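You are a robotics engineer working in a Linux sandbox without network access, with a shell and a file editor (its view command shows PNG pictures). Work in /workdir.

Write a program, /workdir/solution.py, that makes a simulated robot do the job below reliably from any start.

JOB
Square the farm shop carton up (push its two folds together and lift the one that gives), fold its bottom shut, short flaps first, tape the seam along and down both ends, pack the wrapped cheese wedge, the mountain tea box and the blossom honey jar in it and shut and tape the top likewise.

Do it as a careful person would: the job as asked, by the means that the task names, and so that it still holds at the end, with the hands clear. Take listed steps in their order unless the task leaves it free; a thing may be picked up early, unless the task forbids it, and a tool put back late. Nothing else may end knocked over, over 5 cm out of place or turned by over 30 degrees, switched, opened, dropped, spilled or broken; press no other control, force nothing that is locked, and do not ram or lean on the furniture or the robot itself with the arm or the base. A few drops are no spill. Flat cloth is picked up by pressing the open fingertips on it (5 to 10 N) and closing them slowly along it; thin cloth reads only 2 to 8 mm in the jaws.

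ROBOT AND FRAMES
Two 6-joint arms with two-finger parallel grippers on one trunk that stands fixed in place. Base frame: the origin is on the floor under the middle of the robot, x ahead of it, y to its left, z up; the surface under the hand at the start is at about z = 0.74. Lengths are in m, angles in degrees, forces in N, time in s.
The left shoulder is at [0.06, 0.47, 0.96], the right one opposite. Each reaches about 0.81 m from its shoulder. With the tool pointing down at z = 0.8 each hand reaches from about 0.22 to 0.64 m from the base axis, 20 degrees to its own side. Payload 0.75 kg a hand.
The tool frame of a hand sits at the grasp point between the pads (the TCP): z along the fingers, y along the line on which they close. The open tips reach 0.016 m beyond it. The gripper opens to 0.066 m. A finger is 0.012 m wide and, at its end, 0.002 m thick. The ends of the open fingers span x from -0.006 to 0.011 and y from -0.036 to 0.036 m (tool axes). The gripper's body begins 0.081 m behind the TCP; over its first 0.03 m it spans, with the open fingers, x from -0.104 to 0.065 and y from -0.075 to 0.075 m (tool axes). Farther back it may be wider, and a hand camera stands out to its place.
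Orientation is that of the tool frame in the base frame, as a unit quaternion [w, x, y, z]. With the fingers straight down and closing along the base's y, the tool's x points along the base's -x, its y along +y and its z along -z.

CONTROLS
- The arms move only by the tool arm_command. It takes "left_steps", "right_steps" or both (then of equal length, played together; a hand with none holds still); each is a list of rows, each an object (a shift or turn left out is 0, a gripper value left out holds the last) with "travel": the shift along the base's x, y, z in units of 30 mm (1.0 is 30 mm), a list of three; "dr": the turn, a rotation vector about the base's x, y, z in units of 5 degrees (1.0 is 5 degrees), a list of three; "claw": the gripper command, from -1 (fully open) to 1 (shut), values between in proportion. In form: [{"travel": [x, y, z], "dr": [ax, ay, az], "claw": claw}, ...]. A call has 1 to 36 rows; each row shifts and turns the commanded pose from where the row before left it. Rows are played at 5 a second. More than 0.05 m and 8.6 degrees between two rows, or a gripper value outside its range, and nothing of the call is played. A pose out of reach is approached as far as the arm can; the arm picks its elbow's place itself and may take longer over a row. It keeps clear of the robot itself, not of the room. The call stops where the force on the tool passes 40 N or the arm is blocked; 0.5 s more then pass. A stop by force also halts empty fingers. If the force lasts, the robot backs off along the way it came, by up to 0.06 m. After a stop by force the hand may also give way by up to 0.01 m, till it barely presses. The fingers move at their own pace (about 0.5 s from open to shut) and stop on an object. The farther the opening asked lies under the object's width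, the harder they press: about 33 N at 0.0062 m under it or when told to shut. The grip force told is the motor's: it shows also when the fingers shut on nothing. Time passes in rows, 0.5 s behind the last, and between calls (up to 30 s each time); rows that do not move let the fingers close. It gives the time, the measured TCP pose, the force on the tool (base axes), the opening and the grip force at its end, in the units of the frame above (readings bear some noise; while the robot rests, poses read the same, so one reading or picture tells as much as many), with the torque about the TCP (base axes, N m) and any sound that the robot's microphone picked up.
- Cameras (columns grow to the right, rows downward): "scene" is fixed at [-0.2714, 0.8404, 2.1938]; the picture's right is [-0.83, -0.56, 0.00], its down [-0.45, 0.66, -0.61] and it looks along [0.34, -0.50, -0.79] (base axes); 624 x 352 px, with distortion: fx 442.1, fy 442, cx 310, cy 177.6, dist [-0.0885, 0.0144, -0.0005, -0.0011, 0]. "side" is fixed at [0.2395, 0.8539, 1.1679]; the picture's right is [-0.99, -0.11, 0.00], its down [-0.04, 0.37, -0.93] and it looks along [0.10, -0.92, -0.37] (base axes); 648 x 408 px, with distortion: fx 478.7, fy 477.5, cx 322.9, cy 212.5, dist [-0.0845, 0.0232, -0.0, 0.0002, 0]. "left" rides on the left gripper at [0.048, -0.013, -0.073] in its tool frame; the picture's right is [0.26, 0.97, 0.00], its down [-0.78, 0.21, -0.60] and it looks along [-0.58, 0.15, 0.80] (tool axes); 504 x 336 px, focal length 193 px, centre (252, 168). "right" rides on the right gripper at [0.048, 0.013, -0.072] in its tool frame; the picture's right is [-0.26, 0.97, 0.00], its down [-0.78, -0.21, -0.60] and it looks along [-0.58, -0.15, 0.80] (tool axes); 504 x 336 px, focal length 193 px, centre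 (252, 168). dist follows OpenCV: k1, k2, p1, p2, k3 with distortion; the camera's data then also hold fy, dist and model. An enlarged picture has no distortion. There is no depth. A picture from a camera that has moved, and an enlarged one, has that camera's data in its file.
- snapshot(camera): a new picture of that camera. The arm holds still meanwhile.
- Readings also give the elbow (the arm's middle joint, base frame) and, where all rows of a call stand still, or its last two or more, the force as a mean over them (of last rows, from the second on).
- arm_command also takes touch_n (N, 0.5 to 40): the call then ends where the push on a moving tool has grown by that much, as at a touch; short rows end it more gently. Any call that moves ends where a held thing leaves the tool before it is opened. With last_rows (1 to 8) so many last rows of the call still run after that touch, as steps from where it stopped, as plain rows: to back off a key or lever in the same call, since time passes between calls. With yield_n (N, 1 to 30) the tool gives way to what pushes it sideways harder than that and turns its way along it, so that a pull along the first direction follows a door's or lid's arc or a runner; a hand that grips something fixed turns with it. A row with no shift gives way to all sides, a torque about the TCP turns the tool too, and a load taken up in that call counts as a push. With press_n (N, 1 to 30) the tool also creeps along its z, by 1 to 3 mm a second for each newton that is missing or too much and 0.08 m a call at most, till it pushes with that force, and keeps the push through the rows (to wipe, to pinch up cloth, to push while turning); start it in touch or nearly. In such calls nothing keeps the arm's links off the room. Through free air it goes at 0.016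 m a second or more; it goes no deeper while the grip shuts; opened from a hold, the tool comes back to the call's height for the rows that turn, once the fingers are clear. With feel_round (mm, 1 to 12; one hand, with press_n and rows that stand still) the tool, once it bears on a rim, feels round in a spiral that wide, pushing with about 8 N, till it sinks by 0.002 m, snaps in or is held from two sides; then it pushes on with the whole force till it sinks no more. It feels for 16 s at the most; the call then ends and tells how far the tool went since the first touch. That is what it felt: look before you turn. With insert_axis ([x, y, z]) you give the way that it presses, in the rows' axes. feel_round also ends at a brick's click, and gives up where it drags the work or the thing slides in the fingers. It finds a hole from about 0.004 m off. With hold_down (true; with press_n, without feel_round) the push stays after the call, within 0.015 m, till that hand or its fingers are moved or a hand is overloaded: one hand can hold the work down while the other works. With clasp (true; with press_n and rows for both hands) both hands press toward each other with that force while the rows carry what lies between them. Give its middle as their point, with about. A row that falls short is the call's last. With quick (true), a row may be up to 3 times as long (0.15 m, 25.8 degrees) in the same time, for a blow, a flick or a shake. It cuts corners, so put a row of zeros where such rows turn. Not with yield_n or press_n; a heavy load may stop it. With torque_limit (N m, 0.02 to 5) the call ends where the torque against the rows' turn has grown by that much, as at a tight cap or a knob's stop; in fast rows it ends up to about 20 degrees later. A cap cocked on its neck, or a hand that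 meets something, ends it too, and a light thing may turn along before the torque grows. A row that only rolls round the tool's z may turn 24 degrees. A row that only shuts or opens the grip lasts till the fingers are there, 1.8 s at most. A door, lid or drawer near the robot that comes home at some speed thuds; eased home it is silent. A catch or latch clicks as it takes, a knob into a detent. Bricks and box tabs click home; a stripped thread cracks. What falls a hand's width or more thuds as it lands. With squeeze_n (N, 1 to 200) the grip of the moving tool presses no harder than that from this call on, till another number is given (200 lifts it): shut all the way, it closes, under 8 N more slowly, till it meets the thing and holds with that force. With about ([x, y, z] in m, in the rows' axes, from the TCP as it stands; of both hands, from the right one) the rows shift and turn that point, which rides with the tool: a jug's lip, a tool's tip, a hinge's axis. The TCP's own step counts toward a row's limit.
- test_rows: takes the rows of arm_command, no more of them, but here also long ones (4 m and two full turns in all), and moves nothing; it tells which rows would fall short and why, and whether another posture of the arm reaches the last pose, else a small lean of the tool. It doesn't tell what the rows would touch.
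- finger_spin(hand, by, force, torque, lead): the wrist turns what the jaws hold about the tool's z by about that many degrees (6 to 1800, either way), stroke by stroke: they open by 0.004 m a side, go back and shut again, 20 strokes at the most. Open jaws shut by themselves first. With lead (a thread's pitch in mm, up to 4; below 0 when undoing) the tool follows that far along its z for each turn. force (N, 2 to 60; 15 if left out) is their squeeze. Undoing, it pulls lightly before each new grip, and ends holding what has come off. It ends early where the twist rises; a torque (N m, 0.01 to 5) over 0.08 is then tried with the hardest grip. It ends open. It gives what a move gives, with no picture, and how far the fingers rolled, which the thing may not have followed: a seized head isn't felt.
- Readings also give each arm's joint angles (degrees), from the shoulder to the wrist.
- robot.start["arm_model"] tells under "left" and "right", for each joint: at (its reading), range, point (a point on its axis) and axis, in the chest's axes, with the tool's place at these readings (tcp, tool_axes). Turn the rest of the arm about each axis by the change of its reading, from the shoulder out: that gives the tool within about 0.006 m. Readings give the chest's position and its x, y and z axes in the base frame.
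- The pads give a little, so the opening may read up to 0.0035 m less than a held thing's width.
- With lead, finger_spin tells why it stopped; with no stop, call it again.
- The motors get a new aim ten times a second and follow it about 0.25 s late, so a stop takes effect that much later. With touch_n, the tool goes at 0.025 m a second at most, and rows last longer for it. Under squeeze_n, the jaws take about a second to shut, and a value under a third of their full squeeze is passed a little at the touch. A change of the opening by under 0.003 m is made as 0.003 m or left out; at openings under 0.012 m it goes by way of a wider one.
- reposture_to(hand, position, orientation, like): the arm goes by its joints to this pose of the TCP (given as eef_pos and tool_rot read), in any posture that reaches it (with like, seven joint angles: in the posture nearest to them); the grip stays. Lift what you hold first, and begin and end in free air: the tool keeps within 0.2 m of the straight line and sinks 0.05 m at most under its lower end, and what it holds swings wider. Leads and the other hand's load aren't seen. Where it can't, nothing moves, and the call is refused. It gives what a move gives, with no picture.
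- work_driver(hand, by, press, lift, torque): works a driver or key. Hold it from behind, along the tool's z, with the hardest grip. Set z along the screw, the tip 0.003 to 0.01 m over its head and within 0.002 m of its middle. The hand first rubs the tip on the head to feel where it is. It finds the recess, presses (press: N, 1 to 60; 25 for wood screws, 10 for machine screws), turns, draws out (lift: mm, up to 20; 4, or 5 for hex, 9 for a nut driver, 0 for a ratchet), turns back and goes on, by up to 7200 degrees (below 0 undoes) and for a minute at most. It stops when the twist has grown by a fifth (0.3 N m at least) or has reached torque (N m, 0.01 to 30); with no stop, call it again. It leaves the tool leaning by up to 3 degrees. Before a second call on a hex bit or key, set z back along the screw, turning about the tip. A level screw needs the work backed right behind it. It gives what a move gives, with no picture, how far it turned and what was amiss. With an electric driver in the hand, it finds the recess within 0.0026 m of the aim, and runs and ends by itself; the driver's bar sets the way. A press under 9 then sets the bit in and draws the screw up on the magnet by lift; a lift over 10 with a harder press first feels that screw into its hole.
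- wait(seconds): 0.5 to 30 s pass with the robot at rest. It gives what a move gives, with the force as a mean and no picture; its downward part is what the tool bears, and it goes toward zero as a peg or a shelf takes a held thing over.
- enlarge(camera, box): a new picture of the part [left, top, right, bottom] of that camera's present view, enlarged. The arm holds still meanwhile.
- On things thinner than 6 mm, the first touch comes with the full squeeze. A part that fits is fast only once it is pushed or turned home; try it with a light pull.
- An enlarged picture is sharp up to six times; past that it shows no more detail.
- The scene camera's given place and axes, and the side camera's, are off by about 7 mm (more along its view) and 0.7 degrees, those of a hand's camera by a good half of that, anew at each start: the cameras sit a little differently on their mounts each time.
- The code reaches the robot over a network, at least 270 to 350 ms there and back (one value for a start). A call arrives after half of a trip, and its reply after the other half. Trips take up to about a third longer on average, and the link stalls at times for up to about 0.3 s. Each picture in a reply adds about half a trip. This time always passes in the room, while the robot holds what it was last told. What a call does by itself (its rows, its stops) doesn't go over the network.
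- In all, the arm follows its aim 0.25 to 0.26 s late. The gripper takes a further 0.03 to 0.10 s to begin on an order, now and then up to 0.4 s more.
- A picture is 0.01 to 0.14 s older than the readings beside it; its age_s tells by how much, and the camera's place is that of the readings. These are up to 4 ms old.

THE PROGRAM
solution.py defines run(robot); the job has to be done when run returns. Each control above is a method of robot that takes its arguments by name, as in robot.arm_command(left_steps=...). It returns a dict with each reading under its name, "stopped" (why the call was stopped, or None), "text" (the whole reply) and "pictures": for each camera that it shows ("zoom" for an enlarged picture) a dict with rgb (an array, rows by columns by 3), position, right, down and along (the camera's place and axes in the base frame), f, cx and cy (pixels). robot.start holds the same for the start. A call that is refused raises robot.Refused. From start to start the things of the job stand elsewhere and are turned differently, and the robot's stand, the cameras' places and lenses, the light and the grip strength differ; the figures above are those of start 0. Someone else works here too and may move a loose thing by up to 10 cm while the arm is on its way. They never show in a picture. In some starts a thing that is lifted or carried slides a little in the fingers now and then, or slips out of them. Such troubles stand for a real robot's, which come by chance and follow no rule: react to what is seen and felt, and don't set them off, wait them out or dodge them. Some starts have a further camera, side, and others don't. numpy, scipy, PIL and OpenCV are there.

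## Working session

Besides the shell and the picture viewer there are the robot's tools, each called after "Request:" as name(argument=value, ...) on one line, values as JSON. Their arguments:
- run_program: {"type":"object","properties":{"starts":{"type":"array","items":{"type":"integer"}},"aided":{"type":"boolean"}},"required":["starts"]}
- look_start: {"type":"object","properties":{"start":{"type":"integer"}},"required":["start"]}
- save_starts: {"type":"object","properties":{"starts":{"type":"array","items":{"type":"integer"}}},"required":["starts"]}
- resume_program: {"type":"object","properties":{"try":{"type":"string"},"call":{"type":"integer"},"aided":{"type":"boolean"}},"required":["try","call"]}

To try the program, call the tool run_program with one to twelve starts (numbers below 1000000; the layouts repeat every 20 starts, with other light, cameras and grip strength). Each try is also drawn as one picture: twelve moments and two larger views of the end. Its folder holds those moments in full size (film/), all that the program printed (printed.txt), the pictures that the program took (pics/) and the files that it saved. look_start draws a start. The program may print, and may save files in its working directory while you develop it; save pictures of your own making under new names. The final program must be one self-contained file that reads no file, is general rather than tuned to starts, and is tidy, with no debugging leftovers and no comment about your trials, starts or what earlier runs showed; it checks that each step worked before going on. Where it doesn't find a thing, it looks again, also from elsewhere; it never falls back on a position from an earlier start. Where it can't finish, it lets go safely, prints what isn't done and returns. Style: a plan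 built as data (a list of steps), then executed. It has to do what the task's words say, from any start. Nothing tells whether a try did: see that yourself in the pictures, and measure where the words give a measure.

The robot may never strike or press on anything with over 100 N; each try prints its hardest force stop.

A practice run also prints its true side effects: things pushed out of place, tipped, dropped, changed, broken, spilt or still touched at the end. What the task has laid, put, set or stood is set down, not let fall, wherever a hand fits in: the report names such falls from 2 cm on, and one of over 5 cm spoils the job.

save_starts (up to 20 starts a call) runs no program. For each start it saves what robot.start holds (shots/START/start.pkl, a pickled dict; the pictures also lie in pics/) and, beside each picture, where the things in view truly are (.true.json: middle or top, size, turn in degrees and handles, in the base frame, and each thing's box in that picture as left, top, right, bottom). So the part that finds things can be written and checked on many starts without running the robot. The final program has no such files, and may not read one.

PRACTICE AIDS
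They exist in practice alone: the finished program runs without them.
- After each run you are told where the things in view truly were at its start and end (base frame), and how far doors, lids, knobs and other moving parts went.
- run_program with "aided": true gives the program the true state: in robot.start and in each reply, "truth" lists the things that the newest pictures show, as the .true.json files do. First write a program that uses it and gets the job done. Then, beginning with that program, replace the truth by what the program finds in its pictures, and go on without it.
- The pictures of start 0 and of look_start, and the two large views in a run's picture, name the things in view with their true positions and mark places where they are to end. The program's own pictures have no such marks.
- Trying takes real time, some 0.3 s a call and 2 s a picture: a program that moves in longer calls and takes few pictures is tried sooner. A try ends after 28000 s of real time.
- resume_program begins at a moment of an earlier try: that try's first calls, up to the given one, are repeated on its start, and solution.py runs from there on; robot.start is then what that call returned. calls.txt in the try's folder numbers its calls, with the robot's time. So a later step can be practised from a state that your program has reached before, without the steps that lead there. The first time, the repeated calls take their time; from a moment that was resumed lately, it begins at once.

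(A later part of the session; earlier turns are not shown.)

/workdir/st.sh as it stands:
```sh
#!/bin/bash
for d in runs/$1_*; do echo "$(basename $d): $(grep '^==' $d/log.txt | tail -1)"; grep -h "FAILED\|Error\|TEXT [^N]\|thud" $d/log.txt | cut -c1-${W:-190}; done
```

Request:
run_program(starts=[1,13,15,16,17,23], aided=true)

```text
start 1: the program ran to its end; ended at 1570 s after 635 calls; force stops 0; side effects: none; picture: runs/093_start1/film.png
truly, at the start (base frame, m): farm shop carton middle [0.346, -0.311, 0.742], turned -94.0 degrees; wrapped cheese wedge middle [0.312, 0.008, 0.76], turned -160.0 degrees; farm shop carton inside top [0.302, -0.307, 0.818], turned -94.0 degrees; mountain tea box middle [0.404, -0.127, 0.76], turned 22.0 degrees; blossom honey jar middle [0.57, -0.028, 0.771], turned 46.0 degrees; farm shop carton back bottom flap middle [0.247, -0.454, 0.751], turned to 0.0 degrees (shut 90.0, open 0.0); farm shop carton front bottom flap middle [0.258, -0.304, 0.742], turned to 0.0 degrees (shut 90.0, open 0.0); farm shop carton back wall middle [0.335, -0.46, 0.751], turned to 178.0 degrees (shut 90.0, open 0.0); farm shop carton left bottom flap middle [0.264, -0.269, 0.748], turned to 0.0 degrees (shut 90.0, open 0.0); farm shop carton right bottom flap middle [0.248, -0.489, 0.744], turned to -0.0 degrees (shut 90.0, open 0.0); farm shop carton left wall middle [0.349, -0.276, 0.748], turned to 2.0 degrees (shut 90.0, open 0.0); farm shop carton right wall middle [0.333, -0.495, 0.744], turned to 2.0 degrees (shut 90.0, open 0.0); farm shop carton back top flap middle [0.424, -0.467, 0.751], turned to 0.0 degrees (shut 90.0, open 0.0); farm shop carton front top flap middle [0.435, -0.317, 0.742], turned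 to 0.0 degrees (shut 90.0, open 0.0); farm shop carton left top flap middle [0.434, -0.282, 0.748], turned to 0.0 degrees (shut 90.0, open 0.0); farm shop carton right top flap middle [0.417, -0.502, 0.744], turned to -0.0 degrees (shut 90.0, open 0.0)
truly, at the end (base frame, m): farm shop carton middle [0.333, -0.067, 0.792], turned 158.0 degrees; wrapped cheese wedge middle [0.417, -0.024, 0.767], turned -108.0 degrees; mountain tea box middle [0.302, 0.027, 0.767], turned -110.0 degrees; blossom honey jar middle [0.362, 0.002, 0.775], turned -68.0 degrees; red tape gun middle [0.447, -0.673, 0.769], turned -7.0 degrees; farm shop carton front top flap middle [0.348, -0.032, 0.843], turned to 90.2 degrees (shut 90.0, open 0.0)
truly, parts that move: farm shop carton back bottom flap turns from 90 (shut) to 0 (open) degrees: 0 at the start, 0 to 90.5 on the way, 90 at the end; farm shop carton front bottom flap turns from 90 (shut) to 0 (open) degrees: 0 at the start, -1.6 to 90.4 on the way, 90 at the end; farm shop carton back wall turns from 90 (shut) to 0 (open) degrees: 178 at the start, 45 to 178 on the way, 87.6 at the end; farm shop carton left bottom flap turns from 90 (shut) to 0 (open) degrees: 0 at the start, 0 to 154.7 on the way, 89.7 at the end; farm shop carton right bottom flap turns from 90 (shut) to 0 (open) degrees: -0 at the start, -0 to 152 on the way, 89.7 at the end; farm shop carton left wall turns from 90 (shut) to 0 (open) degrees: 2 at the start, 2 to 135 on the way, 92.4 at the end; farm shop carton right wall turns from 90 (shut) to 0 (open) degrees: 2 at the start, 2 to 135 on the way, 92.4 at the end; farm shop carton back top flap turns from 90 (shut) to 0 (open) degrees: 0 at the start, -66.5 to 90.3 on the way, 90.3 at the end
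Could not square the carton up: an arm was stopped on its way.
The carton is packed and taped.
calls 635

start 13: the program ran to its end; ended at 558 s after 198 calls; force stops 1, the hardest at 49 N; side effects: none; picture: runs/093_start13/film.png
truly, at the start (base frame, m): farm shop carton middle [0.289, -0.163, 0.742], turned -102.0 degrees; wrapped cheese wedge middle [0.319, 0.043, 0.76], turned -30.0 degrees; farm shop carton inside top [0.245, -0.154, 0.818], turned -102.0 degrees; mountain tea box middle [0.492, -0.062, 0.76], turned 52.0 degrees; blossom honey jar middle [0.393, 0.209, 0.771], turned -17.0 degrees; farm shop carton back top flap middle [0.345, -0.328, 0.751], turned to 0.0 degrees (shut 90.0, open 0.0); farm shop carton front top flap middle [0.376, -0.181, 0.742], turned to 0.0 degrees (shut 90.0, open 0.0); farm shop carton left top flap middle [0.379, -0.146, 0.748], turned to 0.0 degrees (shut 90.0, open 0.0); farm shop carton back wall middle [0.258, -0.31, 0.751], turned to 178.0 degrees (shut 90.0, open 0.0); farm shop carton left wall middle [0.296, -0.129, 0.748], turned to 2.0 degrees (shut 90.0, open 0.0); leaflet middle [0.684, -0.249, 0.873], turned -87.0 degrees; farm shop carton left bottom flap middle [0.212, -0.112, 0.748], turned to 0.0 degrees (shut 90.0, open 0.0); farm shop carton back bottom flap middle [0.171, -0.292, 0.751], turned to 0.0 degrees (shut 90.0, open 0.0); farm shop carton front bottom flap middle [0.202, -0.145, 0.742], turned to 0.0 degrees (shut 90.0, open 0.0); red tape gun middle [0.408, -0.596, 0.769], turned -13.0 degrees
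truly, at the end (base frame, m): farm shop carton middle [0.398, 0.031, 0.742], turned -83.0 degrees; wrapped cheese wedge middle [0.573, 0.268, 0.76], turned 1.0 degrees; farm shop carton inside top [0.354, 0.025, 0.819], turned -83.0 degrees; mountain tea box middle [0.576, 0.175, 0.76], turned 0.0 degrees; blossom honey jar middle [0.247, 0.227, 0.771], turned -17.0 degrees; farm shop carton back bottom flap middle [0.329, -0.129, 0.751], turned to 0.6 degrees (shut 90.0, open 0.0); farm shop carton left bottom flap middle [0.309, 0.055, 0.748], turned to 0.4 degrees (shut 90.0, open 0.0); farm shop carton left wall middle [0.394, 0.066, 0.748], turned to 2.0 degrees (shut 90.0, open 0.0); farm shop carton back wall middle [0.417, -0.118, 0.751], turned to 178.0 degrees (shut 90.0, open 0.0); farm shop carton front bottom flap middle [0.31, 0.02, 0.742], turned to -0.1 degrees (shut 90.0, open 0.0); farm shop carton left top flap middle [0.478, 0.077, 0.748], turned to 0.4 degrees (shut 90.0, open 0.0)
truly, parts that move: farm shop carton back top flap turns from 90 (shut) to 0 (open) degrees: 0 at the start, -1.1 to 0.5 on the way, 0.3 at the end; farm shop carton front top flap turns from 90 (shut) to 0 (open) degrees: 0 at the start, 0 to 0.2 on the way, 0 at the end; farm shop carton left top flap turns from 90 (shut) to 0 (open) degrees: 0 at the start, 0 to 0.4 on the way, 0.4 at the end; farm shop carton back wall turns from 90 (shut) to 0 (open) degrees: 178 at the start, 178 to 178 on the way, 178 at the end; farm shop carton left wall turns from 90 (shut) to 0 (open) degrees: 2 at the start, 2 to 2 on the way, 2 at the end; farm shop carton left bottom flap turns from 90 (shut) to 0 (open) degrees: 0 at the start, 0 to 0.4 on the way, 0.4 at the end; farm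 shop carton back bottom flap turns from 90 (shut) to 0 (open) degrees: 0 at the start, 0 to 0.6 on the way, 0.6 at the end; farm shop carton front bottom flap turns from 90 (shut) to 0 (open) degrees: 0 at the start, -0.1 to 0.2 on the way, -0.1 at the end
Could not square the carton up: an arm was stopped on its way.
Could not square the carton up: an arm was stopped on its way.
Could not square the carton up: an arm was stopped on its way.
Not done: square the carton up; stand it bottom up; fold the bottom's short flaps; turn the seam toward the robot; have the carton at the work place; fold the bottom's long flaps; take the tape gun; tape the bottom's far end; tape the bottom's seam and near end; put the tape gun back; check the tape gun's place; check the bottom's tape; turn the carton upright; spread the top's long flaps; pack the cheese wedge; pack the tea box; pack the honey jar; fold the top's short flaps; have the carton at the work place; fold the top's long flaps; take the tape gun; tape the top's far end; tape the top's seam and near end; put the tape gun back; check the tape gun's place; check the top's tape.
calls 198

start 15: the program ran to its end; ended at 499 s after 174 calls; force stops 0; side effects: none; picture: runs/093_start15/film.png
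truly, at the start (base frame, m): farm shop carton middle [0.424, -0.263, 0.742], turned -123.0 degrees; wrapped cheese wedge middle [0.303, 0.194, 0.76], turned 165.0 degrees; farm shop carton inside top [0.386, -0.239, 0.818], turned -123.0 degrees; mountain tea box middle [0.509, 0.028, 0.76], turned -99.0 degrees; blossom honey jar middle [0.375, 0.018, 0.771], turned 24.0 degrees; farm shop carton back wall middle [0.342, -0.389, 0.751], turned to 178.0 degrees (shut 90.0, open 0.0); farm shop carton back bottom flap middle [0.268, -0.34, 0.751], turned to 0.0 degrees (shut 90.0, open 0.0); farm shop carton back top flap middle [0.416, -0.437, 0.751], turned to 0.0 degrees (shut 90.0, open 0.0); farm shop carton right wall middle [0.323, -0.418, 0.744], turned to 2.0 degrees (shut 90.0, open 0.0); farm shop carton left wall middle [0.443, -0.234, 0.748], turned to 2.0 degrees (shut 90.0, open 0.0); farm shop carton right bottom flap middle [0.252, -0.372, 0.744], turned to -0.0 degrees (shut 90.0, open 0.0); farm shop carton front bottom flap middle [0.349, -0.215, 0.742], turned to 0.0 degrees (shut 90.0, open 0.0); farm shop carton right top flap middle [0.394, -0.465, 0.744], turned to -0.0 degrees (shut 90.0, open 0.0); farm shop carton left bottom flap middle [0.372, -0.187, 0.748], turned to 0.0 degrees (shut 90.0, open 0.0); farm shop carton front top flap middle [0.498, -0.312, 0.742], turned to 0.0 degrees (shut 90.0, open 0.0); farm shop carton left top flap middle [0.514, -0.28, 0.748], turned to 0.0 degrees (shut 90.0, open 0.0)
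truly, at the end (base frame, m): farm shop carton middle [0.405, 0.027, 0.742], turned -84.0 degrees; wrapped cheese wedge middle [0.574, 0.261, 0.76], turned 0.0 degrees; farm shop carton inside top [0.361, 0.022, 0.818], turned -84.0 degrees; mountain tea box middle [0.589, 0.167, 0.76], turned 0.0 degrees; blossom honey jar middle [0.257, 0.222, 0.771], turned 21.0 degrees; farm shop carton back bottom flap middle [0.331, -0.131, 0.751], turned to -0.4 degrees (shut 90.0, open 0.0); farm shop carton right bottom flap middle [0.338, -0.166, 0.744], turned to 0.1 degrees (shut 90.0, open 0.0); farm shop carton left bottom flap middle [0.317, 0.053, 0.748], turned to 0.1 degrees (shut 90.0, open 0.0); farm shop carton left wall middle [0.402, 0.062, 0.748], turned to 2.0 degrees (shut 90.0, open 0.0); farm shop carton back wall middle [0.42, -0.123, 0.751], turned to 178.0 degrees (shut 90.0, open 0.0); farm shop carton right wall middle [0.423, -0.158, 0.744], turned to 2.0 degrees (shut 90.0, open 0.0); farm shop carton front bottom flap middle [0.317, 0.018, 0.742], turned to 0.1 degrees (shut 90.0, open 0.0); farm shop carton left top flap middle [0.486, 0.07, 0.749], turned to -0.8 degrees (shut 90.0, open 0.0)
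truly, parts that move: farm shop carton back wall turns from 90 (shut) to 0 (open) degrees: 178 at the start, 177.9 to 178 on the way, 178 at the end; farm shop carton back bottom flap turns from 90 (shut) to 0 (open) degrees: 0 at the start, -0.4 to 0.5 on the way, -0.4 at the end; farm shop carton back top flap turns from 90 (shut) to 0 (open) degrees: 0 at the start, -0.4 to 0.5 on the way, 0.1 at the end; farm shop carton right wall turns from 90 (shut) to 0 (open) degrees: 2 at the start, 2 to 2.1 on the way, 2 at the end; farm shop carton left wall turns from 90 (shut) to 0 (open) degrees: 2 at the start, 2 to 2.1 on the way, 2 at the end; farm shop carton right bottom flap turns from 90 (shut) to 0 (open) degrees: -0 at the start, -0.1 to 0.1 on the way, 0.1 at the end; farm shop carton front bottom flap turns from 90 (shut) to 0 (open) degrees: 0 at the start, 0 to 0.1 on the way, 0.1 at the end; farm shop carton right top flap turns from 90 (shut) to 0 (open) degrees: -0 at the start, -0.1 to 0.6 on the way, 0.3 at the end
Could not square the carton up: an arm was stopped on its way.
Could not square the carton up: an arm was stopped on its way.
Could not square the carton up: an arm was stopped on its way.
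Not done: square the carton up; stand it bottom up; fold the bottom's short flaps; turn the seam toward the robot; have the carton at the work place; fold the bottom's long flaps; take the tape gun; tape the bottom's far end; tape the bottom's seam and near end; put the tape gun back; check the tape gun's place; check the bottom's tape; turn the carton upright; spread the top's long flaps; pack the cheese wedge; pack the tea box; pack the honey jar; fold the top's short flaps; have the carton at the work place; fold the top's long flaps; take the tape gun; tape the top's far end; tape the top's seam and near end; put the tape gun back; check the tape gun's place; check the top's tape.
calls 174

start 16: the program ran to its end; ended at 1546 s after 614 calls; force stops 0; side effects: none; picture: runs/093_start16/film.png
truly, at the start (base frame, m): farm shop carton middle [0.381, -0.167, 0.742], turned -60.0 degrees; wrapped cheese wedge middle [0.313, 0.186, 0.76], turned -11.0 degrees; farm shop carton inside top [0.343, -0.19, 0.818], turned -60.0 degrees; mountain tea box middle [0.505, 0.048, 0.76], turned 50.0 degrees; blossom honey jar middle [0.395, 0.032, 0.771], turned 53.0 degrees; farm shop carton left top flap middle [0.437, -0.095, 0.748], turned to 0.0 degrees (shut 90.0, open 0.0); farm shop carton left wall middle [0.364, -0.137, 0.748], turned to 2.0 degrees (shut 90.0, open 0.0); farm shop carton left bottom flap middle [0.29, -0.179, 0.748], turned to 0.0 degrees (shut 90.0, open 0.0); farm shop carton front top flap middle [0.458, -0.123, 0.742], turned to 0.0 degrees (shut 90.0, open 0.0); farm shop carton front bottom flap middle [0.304, -0.212, 0.742], turned to 0.0 degrees (shut 90.0, open 0.0); farm shop carton back wall middle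 [0.456, -0.297, 0.751], turned to 178.0 degrees (shut 90.0, open 0.0); farm shop carton back bottom flap middle [0.379, -0.342, 0.751], turned to 0.0 degrees (shut 90.0, open 0.0); farm shop carton back top flap middle [0.533, -0.253, 0.751], turned to 0.0 degrees (shut 90.0, open 0.0); farm shop carton right bottom flap middle [0.4, -0.37, 0.744], turned to -0.0 degrees (shut 90.0, open 0.0); leaflet middle [0.744, -0.222, 0.873], turned -89.0 degrees
truly, at the end (base frame, m): farm shop carton middle [0.343, -0.076, 0.792], turned 160.0 degrees; wrapped cheese wedge middle [0.429, -0.031, 0.767], turned -108.0 degrees; farm shop carton inside top [0.369, -0.004, 0.748], turned 160.0 degrees; mountain tea box middle [0.308, 0.017, 0.767], turned -110.0 degrees; blossom honey jar middle [0.367, -0.008, 0.775], turned 31.0 degrees; red tape gun middle [0.428, -0.573, 0.769], turned 21.0 degrees; farm shop carton front top flap middle [0.356, -0.04, 0.843], turned to 90.2 degrees (shut 90.0, open 0.0)
truly, parts that move: farm shop carton left top flap turns from 90 (shut) to 0 (open) degrees: 0 at the start, 0 to 131.9 on the way, 90 at the end; farm shop carton left wall turns from 90 (shut) to 0 (open) degrees: 2 at the start, 2 to 135 on the way, 92.2 at the end; farm shop carton left bottom flap turns from 90 (shut) to 0 (open) degrees: 0 at the start, 0 to 158.9 on the way, 89.7 at the end; farm shop carton front top flap turns from 90 (shut) to 0 (open) degrees: 0 at the start, -62 to 90.3 on the way, 90.2 at the end; farm shop carton front bottom flap turns from 90 (shut) to 0 (open) degrees: 0 at the start, -0.3 to 90.5 on the way, 90 at the end; farm shop carton back wall turns from 90 (shut) to 0 (open) degrees: 178 at the start, 45 to 178 on the way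, 87.8 at the end; farm shop carton back bottom flap turns from 90 (shut) to 0 (open) degrees: 0 at the start, 0 to 90.5 on the way, 90 at the end; farm shop carton back top flap turns from 90 (shut) to 0 (open) degrees: 0 at the start, -66 to 90.3 on the way, 90.3 at the end
The carton is packed and taped.
calls 614

start 17: the program ran to its end; ended at 1554 s after 622 calls; force stops 0; side effects: none; picture: runs/093_start17/film.png
truly, at the start (base frame, m): farm shop carton middle [0.317, -0.22, 0.742], turned -82.0 degrees; wrapped cheese wedge middle [0.316, 0.064, 0.76], turned 91.0 degrees; farm shop carton inside top [0.273, -0.226, 0.818], turned -82.0 degrees; mountain tea box middle [0.619, -0.062, 0.76], turned -18.0 degrees; blossom honey jar middle [0.411, -0.046, 0.771], turned 38.0 degrees; farm shop carton back top flap middle [0.426, -0.356, 0.751], turned to 0.0 degrees (shut 90.0, open 0.0); farm shop carton back wall middle [0.338, -0.368, 0.751], turned to 178.0 degrees (shut 90.0, open 0.0); farm shop carton right top flap middle [0.427, -0.391, 0.744], turned to -0.0 degrees (shut 90.0, open 0.0); farm shop carton front top flap middle [0.405, -0.207, 0.742], turned to 0.0 degrees (shut 90.0, open 0.0); farm shop carton left top flap middle [0.397, -0.173, 0.748], turned to 0.0 degrees (shut 90.0, open 0.0); farm shop carton back bottom flap middle [0.25, -0.38, 0.751], turned to 0.0 degrees (shut 90.0, open 0.0); farm shop carton left wall middle [0.313, -0.185, 0.748], turned to 2.0 degrees (shut 90.0, open 0.0); leaflet middle [0.705, -0.359, 0.873], turned -93.0 degrees; farm shop carton front bottom flap middle [0.229, -0.232, 0.742], turned to 0.0 degrees (shut 90.0, open 0.0); red tape gun middle [0.399, -0.587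, 0.769], turned 4.0 degrees; farm shop carton left bottom flap middle [0.228, -0.196, 0.748], turned to 0.0 degrees (shut 90.0, open 0.0)
truly, at the end (base frame, m): farm shop carton middle [0.341, -0.065, 0.792], turned 160.0 degrees; wrapped cheese wedge middle [0.422, -0.022, 0.767], turned -105.0 degrees; farm shop carton inside top [0.366, 0.007, 0.748], turned 160.0 degrees; mountain tea box middle [0.305, 0.024, 0.767], turned -108.0 degrees; blossom honey jar middle [0.366, 0.003, 0.775], turned 17.0 degrees; red tape gun middle [0.397, -0.59, 0.769], turned 3.0 degrees; farm shop carton back top flap middle [0.385, 0.041, 0.843], turned to 90.3 degrees (shut 90.0, open 0.0); farm shop carton back wall middle [0.398, 0.077, 0.792], turned to 87.7 degrees (shut 90.0, open 0.0)
truly, parts that move: farm shop carton back top flap turns from 90 (shut) to 0 (open) degrees: 0 at the start, -63 to 90.3 on the way, 90.3 at the end; farm shop carton back wall turns from 90 (shut) to 0 (open) degrees: 178 at the start, 45 to 178 on the way, 87.7 at the end; farm shop carton right top flap turns from 90 (shut) to 0 (open) degrees: -0 at the start, -0 to 132.2 on the way, 90 at the end; farm shop carton front top flap turns from 90 (shut) to 0 (open) degrees: 0 at the start, -62.5 to 90.3 on the way, 90.3 at the end; farm shop carton left top flap turns from 90 (shut) to 0 (open) degrees: 0 at the start, 0 to 131.9 on the way, 90 at the end; farm shop carton back bottom flap turns from 90 (shut) to 0 (open) degrees: 0 at the start, 0 to 90.5 on the way, 90 at the end; farm shop carton left wall turns from 90 (shut) to 0 (open) degrees: 2 at the start, 2 to 135 on the way, 92.3 at the end; farm shop carton front bottom flap turns from 90 (shut) to 0 (open) degrees: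 0 at the start, -1.1 to 90.4 on the way, 90 at the end
The carton is packed and taped.
calls 622

start 23: the program ran to its end; ended at 1431 s after 566 calls; force stops 0; side effects: none; picture: runs/093_start23/film.png
truly, at the start (base frame, m): farm shop carton middle [0.387, -0.204, 0.742], turned -103.0 degrees; wrapped cheese wedge middle [0.381, 0.008, 0.76], turned -59.0 degrees; farm shop carton inside top [0.343, -0.194, 0.818], turned -103.0 degrees; mountain tea box middle [0.609, 0.056, 0.76], turned 54.0 degrees; blossom honey jar middle [0.504, 0.011, 0.771], turned -97.0 degrees; farm shop carton left wall middle [0.395, -0.17, 0.748], turned to 2.0 degrees (shut 90.0, open 0.0); farm shop carton left bottom flap middle [0.312, -0.151, 0.748], turned to 0.0 degrees (shut 90.0, open 0.0); farm shop carton front bottom flap middle [0.3, -0.184, 0.742], turned to 0.0 degrees (shut 90.0, open 0.0); farm shop carton back wall middle [0.353, -0.35, 0.751], turned to 178.0 degrees (shut 90.0, open 0.0); farm shop carton back bottom flap middle [0.266, -0.33, 0.751], turned to 0.0 degrees (shut 90.0, open 0.0); farm shop carton left top flap middle [0.477, -0.189, 0.748], turned to 0.0 degrees (shut 90.0, open 0.0); farm shop carton front top flap middle [0.473, -0.224, 0.742], turned to 0.0 degrees (shut 90.0, open 0.0); farm shop carton back top flap middle [0.439, -0.37, 0.751], turned to 0.0 degrees (shut 90.0, open 0.0); leaflet middle [0.691, -0.281, 0.873], turned -90.0 degrees
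truly, at the end (base frame, m): farm shop carton middle [0.31, -0.081, 0.866], turned -19.0 degrees; wrapped cheese wedge middle [0.583, 0.258, 0.76], turned 0.0 degrees; farm shop carton inside top [0.335, -0.009, 0.911], turned -19.0 degrees; mountain tea box middle [0.583, 0.166, 0.76], turned 0.0 degrees; blossom honey jar middle [0.252, 0.214, 0.771], turned -97.0 degrees; farm shop carton back bottom flap middle [0.343, 0.029, 0.917], turned to 90.4 degrees (shut 90.0, open 0.0); farm shop carton left bottom flap middle [0.263, 0.017, 0.91], turned to 95.1 degrees (shut 90.0, open 0.0); farm shop carton front bottom flap middle [0.323, -0.045, 0.917], turned to 90.3 degrees (shut 90.0, open 0.0); farm shop carton back wall middle [0.355, 0.065, 0.866], turned to 88.1 degrees (shut 90.0, open 0.0); farm shop carton right bottom flap middle [0.402, -0.033, 0.91], turned to 94.8 degrees (shut 90.0, open 0.0); farm shop carton left wall middle [0.227, 0.029, 0.866], turned to 91.9 degrees (shut 90.0, open 0.0); farm shop carton right wall middle [0.438, -0.044, 0.866], turned to 91.9 degrees (shut 90.0, open 0.0); farm shop carton back top flap middle [0.355, 0.065, 0.778], turned to 0.4 degrees (shut 90.0, open 0.0); farm shop carton front top flap middle [0.31, -0.081, 0.778], turned to -0.1 degrees (shut 90.0, open 0.0); farm shop carton left top flap middle [0.227, 0.029, 0.782], turned to 0.0 degrees (shut 90.0, open 0.0)
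truly, parts that move: farm shop carton left wall turns from 90 (shut) to 0 (open) degrees: 2 at the start, 2 to 135 on the way, 91.9 at the end; farm shop carton left bottom flap turns from 90 (shut) to 0 (open) degrees: 0 at the start, 0 to 156.4 on the way, 95.1 at the end; farm shop carton front bottom flap turns from 90 (shut) to 0 (open) degrees: 0 at the start, -1.1 to 90.5 on the way, 90.3 at the end; farm shop carton back wall turns from 90 (shut) to 0 (open) degrees: 178 at the start, 45 to 178 on the way, 88.1 at the end; farm shop carton back bottom flap turns from 90 (shut) to 0 (open) degrees: 0 at the start, 0 to 90.5 on the way, 90.4 at the end; farm shop carton left top flap turns from 90 (shut) to 0 (open) degrees: 0 at the start, 0 to 0 on the way, 0 at the end; farm shop carton front top flap turns from 90 (shut) to 0 (open) degrees: 0 at the start, -0.5 to 2.9 on the way, -0.1 at the end; farm shop carton back top flap turns from 90 (shut) to 0 (open) degrees: 0 at the start, -1.6 to 2.1 on the way, 0.4 at the end
Could not tape the bottom's far end: the roller would not stay on the carton.
Could not check the bottom's tape: the tape has a gap at the seam.
Could not have the carton at the work place: the carton could not be brought back to the work place.
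Could not have the carton at the work place: the carton could not be brought back to the work place.
Could not have the carton at the work place: the carton could not be brought back to the work place.
Not done: have the carton at the work place; fold the bottom's long flaps; take the tape gun; tape the bottom's far end; tape the bottom's seam and near end; put the tape gun back; check the tape gun's place; check the bottom's tape; turn the carton upright; spread the top's long flaps; pack the cheese wedge; pack the tea box; pack the honey jar; fold the top's short flaps; have the carton at the work place; fold the top's long flaps; take the tape gun; tape the top's far end; tape the top's seam and near end; put the tape gun back; check the tape gun's place; check the top's tape.
calls 566
```

```bash
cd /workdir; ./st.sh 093
```

```text
093_start1: == 28 check the top's tape (call 622)
   c133 TEXT stopped in row 22 (right hand): the arm was blocked (hand on something outside); the commanded pose is now the measured one {}
   FAILED c133 an arm was stopped on its way ['square_carton:1300', '_logged_move:2090', 'move:388']
093_start13: == 3 square the carton up (call 184)
   c110 TEXT stopped in row 5 (right hand): the force on the tool passed its limit at 49 N (the readings are from after the stop); the commanded pose is now the measured one {}
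   c149 TEXT stopped in row 22 (right hand): the arm was blocked (hand on something outside); the commanded pose is now the measured one {}
   FAILED c149 an arm was stopped on its way ['square_carton:1300', '_logged_move:2090', 'move:388']
   c170 TEXT stopped in row 23 (right hand): the arm was blocked (hand on something outside); the commanded pose is now the measured one {}
   FAILED c170 an arm was stopped on its way ['square_carton:1300', '_logged_move:2090', 'move:388']
   c191 TEXT stopped in row 23 (right hand): the arm was blocked (hand on something outside); the commanded pose is now the measured one {}
   FAILED c191 an arm was stopped on its way ['square_carton:1300', '_logged_move:2090', 'move:388']
093_start15: == 3 square the carton up (call 160)
   c125 TEXT stopped in row 24 (right hand): the arm was blocked (hand on something outside); the commanded pose is now the measured one {}
   FAILED c125 an arm was stopped on its way ['square_carton:1300', '_logged_move:2090', 'move:388']
   c146 TEXT stopped in row 24 (right hand): the arm was blocked (hand on something outside); the commanded pose is now the measured one {}
   FAILED c146 an arm was stopped on its way ['square_carton:1300', '_logged_move:2090', 'move:388']
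   c167 TEXT stopped in row 22 (right hand): the arm was blocked (hand on something outside); the commanded pose is now the measured one {}
   FAILED c167 an arm was stopped on its way ['square_carton:1300', '_logged_move:2090', 'move:388']
093_start16: == 28 check the top's tape (call 601)
093_start17: == 28 check the top's tape (call 609)
093_start23: == 7 have the carton at the work place (call 538)
   FAILED c287 the roller would not stay on the carton ['tape_far_end:1916', 'tape_seam:1871', 'set_roller:1825']
   FAILED c475 the tape has a gap at the seam ['check_tape:1981']
   FAILED c503 the carton could not be brought back to the work place ['place_carton:1383']
   FAILED c531 the carton could not be brought back to the work place ['place_carton:1383']
   FAILED c559 the carton could not be brought back to the work place ['place_carton:1383']
```

```bash
cd /workdir; awk '/^== 3 /{f=1;n=0} f&&n++<19' runs/093_start15/log.txt | head -20 | cut -c1-170;  awk '/^== 3 /{f=1;n=0} f&&n++<19' runs/093_start13/log.txt | head -20 | cut -c1-170
```

```text
== 3 square the carton up (call 118)
 c119 r [ 0.379 -0.245  0.823] e [-0.5  1.   0.9] [ 0.1 -0.2 -0.3] F [2 1 5] w 0.066 q [ 29  18 116  17  41  19]
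 c119 l [0.383 0.131 0.812] e [-3.5  1.4  0.9] [ 0.1 -0.3  0.3] F [ 2 -1  4] w 0.066 q [-39  27 105 -32  35 -94]
 c120 r [ 0.378 -0.241  0.784] e [-1.7  0.1  1.4] [ 0.3 -0.1 -0. ] F [2 1 4] w 0.066 q [ 29  24 116  20  35  16]
 c120 l [0.384 0.133 0.773] e [-2.4  3.2  1.2] [ 0.4 -0.1  0.1] F [0 0 3] w 0.066 q [-39  33 105 -36  31 -88]
 c121 r [ 0.378 -0.242  0.771] e [-1.9 -1.1  0.2] [-0.3  0.  -0.1] F [2 0 4] w 0.066 q [ 30  26 116  20  33  16]
 c121 l [0.384 0.133 0.76 ] e [-2.3  3.  -1.3] [ 0.4  0.7 -0.1] F [-6  5  4] w 0.066 q [-38  35 104 -37  31 -87]
 c122 r [ 0.377 -0.242  0.762] e [-3.1 -1.2  2.3] [-0.1  0.4  0.2] F [-6 -5 18] w 0.066 q [ 29  27 116  21  32  14]
 c122 l [0.386 0.13  0.753] e [0.3 0.4 1.4] [-0.4 -0.2  0.1] F [-5  6  8] w 0.066 q [-38  36 104 -40  29 -84]
 c123 r [ 0.391 -0.211  0.764] e [ 10.4 -20.5  -2.6] [-1.   0.4 -1.6] F [ -9 -16   6] w 0.066 q [ 33  30 109  17  36  23]
 c124 r [ 0.391 -0.21   0.785] e [ 10.5 -19.   -7.4] [-1.3  0.3 -1.3] F [ 3 -9 -8] w 0.066 q [ 33  27 109  15  39  25]
   c125 TEXT stopped in row 24 (right hand): the arm was blocked (hand on something outside); the commanded pose is now the measured one {}
 c125 r [ 0.431 -0.164  0.9  ] e [0. 0. 0.] [0. 0. 0.] F [8 5 0] w 0.066 q [36 24 87  7 63 40]
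 c125 l [0.411 0.163 0.753] e [0. 0. 0.] [0. 0. 0.] F [-2  2  3] w 0.066 q [-29  37 110 -73  32 -49]
   FAILED c125 an arm was stopped on its way ['square_carton:1300', '_logged_move:2090', 'move:388']
 c128 r [ 0.433 -0.165  1.015] e [2.5 3.3 5.1] [ 1.2 -0.6 -0. ] F [ 1  1 -4] w 0.066 q [36 19 73  7 81 42]
 c128 l [0.412 0.179 0.978] e [ 2.5 -1.9  2.9] [-0.4 -0.2  0.1] F [ 1 -1 -7] w 0.066 q [-26   8 104 -41  53 -90]
 c129 r [ 0.302 -0.417  1.071] e [ 1.6  2.6 10.9] [ 1.5 -0.3  0.1] F [8 1 3] w 0.066 q [ 10 -22 110   2  92   0]
 c129 l [0.303 0.417 1.066] e [ 2.6 -2.7  6.1] [-0.6  1.1 -0.4] F [ 7 -2  2] w 0.066 q [-12 -21 110   0  90   8]
== 3 square the carton up (call 139)
== 3 square the carton up (call 142)
 c143 l [0.37  0.125 0.813] e [-1.9 -0.3  1.2] [ 1.7 -1.1  0.2] F [ 2 -1  3] w 0.066 q [ -42   26  107  -24   36 -119]
 c143 r [ 0.385 -0.25   0.823] e [-0.9  0.6  0.5] [ 0.2 -0.   0. ] F [2 1 5] w 0.066 q [ 30  19 114  15  41   9]
 c144 l [0.371 0.126 0.772] e [-0.5  1.1  0.9] [ 1.  -0.6  0.6] F [ 1 -1  4] w 0.066 q [ -42   32  107  -31   31 -112]
 c144 r [ 0.384 -0.246  0.782] e [-1.8 -0.5 -0.6] [-0.1  0.1  0.2] F [0 0 4] w 0.066 q [ 30  25 115  17  35   7]
 c145 l [0.372 0.126 0.762] e [-0.3  0.7  1. ] [ 0.2 -0.6  0.1] F [0 0 3] w 0.066 q [ -42   33  107  -34   30 -108]
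 c145 r [ 0.383 -0.246  0.77 ] e [-2.2 -0.4 -1. ] [-0.2  0.3  0.1] F [0 0 4] w 0.066 q [ 30  27 115  18  33   6]
 c146 l [0.37  0.127 0.754] e [-2.1  1.7  1.9] [ 0.5 -0.1 -0.1] F [-9  9 12] w 0.066 q [ -42   34  107  -35   30 -106]
 c146 r [ 0.383 -0.246  0.761] e [-2.2 -1.   1.6] [-0.2  0.5 -0.2] F [-4 -2 12] w 0.066 q [ 30  28 115  18  32   5]
 c147 r [ 0.396 -0.22   0.765] e [ 12.1 -24.8  -1.5] [-1.1  0.3 -2. ] F [ -9 -18   7] w 0.066 q [ 33  30 109  15  35  13]
 c148 r [ 0.396 -0.22   0.785] e [ 11.7 -24.3  -7.4] [-1.7  0.5 -1.6] F [  1 -12  -7] w 0.066 q [ 34  28 108  13  39  15]
   c149 TEXT stopped in row 22 (right hand): the arm was blocked (hand on something outside); the commanded pose is now the measured one {}
 c149 l [0.384 0.147 0.752] e [0. 0. 0.] [0. 0. 0.] F [-2  2  4] w 0.0657 q [-34  35 114 -74  31 -67]
 c149 r [ 0.429 -0.18   0.9  ] e [0. 0. 0.] [0. 0. 0.] F [7 4 1] w 0.066 q [37 23 90  5 60 29]
   FAILED c149 an arm was stopped on its way ['square_carton:1300', '_logged_move:2090', 'move:388']
 c152 l [0.388 0.164 0.978] e [ 5.1 -0.9  3. ] [-0.  -0.3  0.4] F [ 0 -1 -6] w 0.066 q [ -31    6  106  -34   53 -115]
 c152 r [ 0.429 -0.181  1.012] e [0.4 3.6 2.6] [ 0.7 -0.3  0.2] F [ 0  1 -6] w 0.066 q [37 17 76  5 79 31]
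 c153 l [0.304 0.417 1.066] e [ 4.4 -2.6  5.6] [-0.6  0.7 -0. ] F [ 6 -2  2] w 0.066 q [-12 -20 110   4  93 -10]
 c153 r [ 0.3   -0.416  1.068] e [-0.3  4.   8.4] [ 1.  -0.9  0.4] F [7 2 3] w 0.066 q [ 13 -22 111  -1  89  -5]
== 3 square the carton up (call 163)
```

```bash
cd /workdir; wc -l src/*.py; ls runs | tail -12
```

```text
   213 src/a_geom.py
   219 src/b_arms.py
   382 src/c_vision.py
   152 src/d1_find.py
   248 src/d2_goods.py
   219 src/d3_carton.py
   186 src/d4_flaps.py
   362 src/d5_tape.py
    85 src/e_plan.py
   134 src/z_dev.py
  2200 total
092_start1
092_start10
092_start2
092_start3
092_start5
092_start8
093_start1
093_start13
093_start15
093_start16
093_start17
093_start23
```

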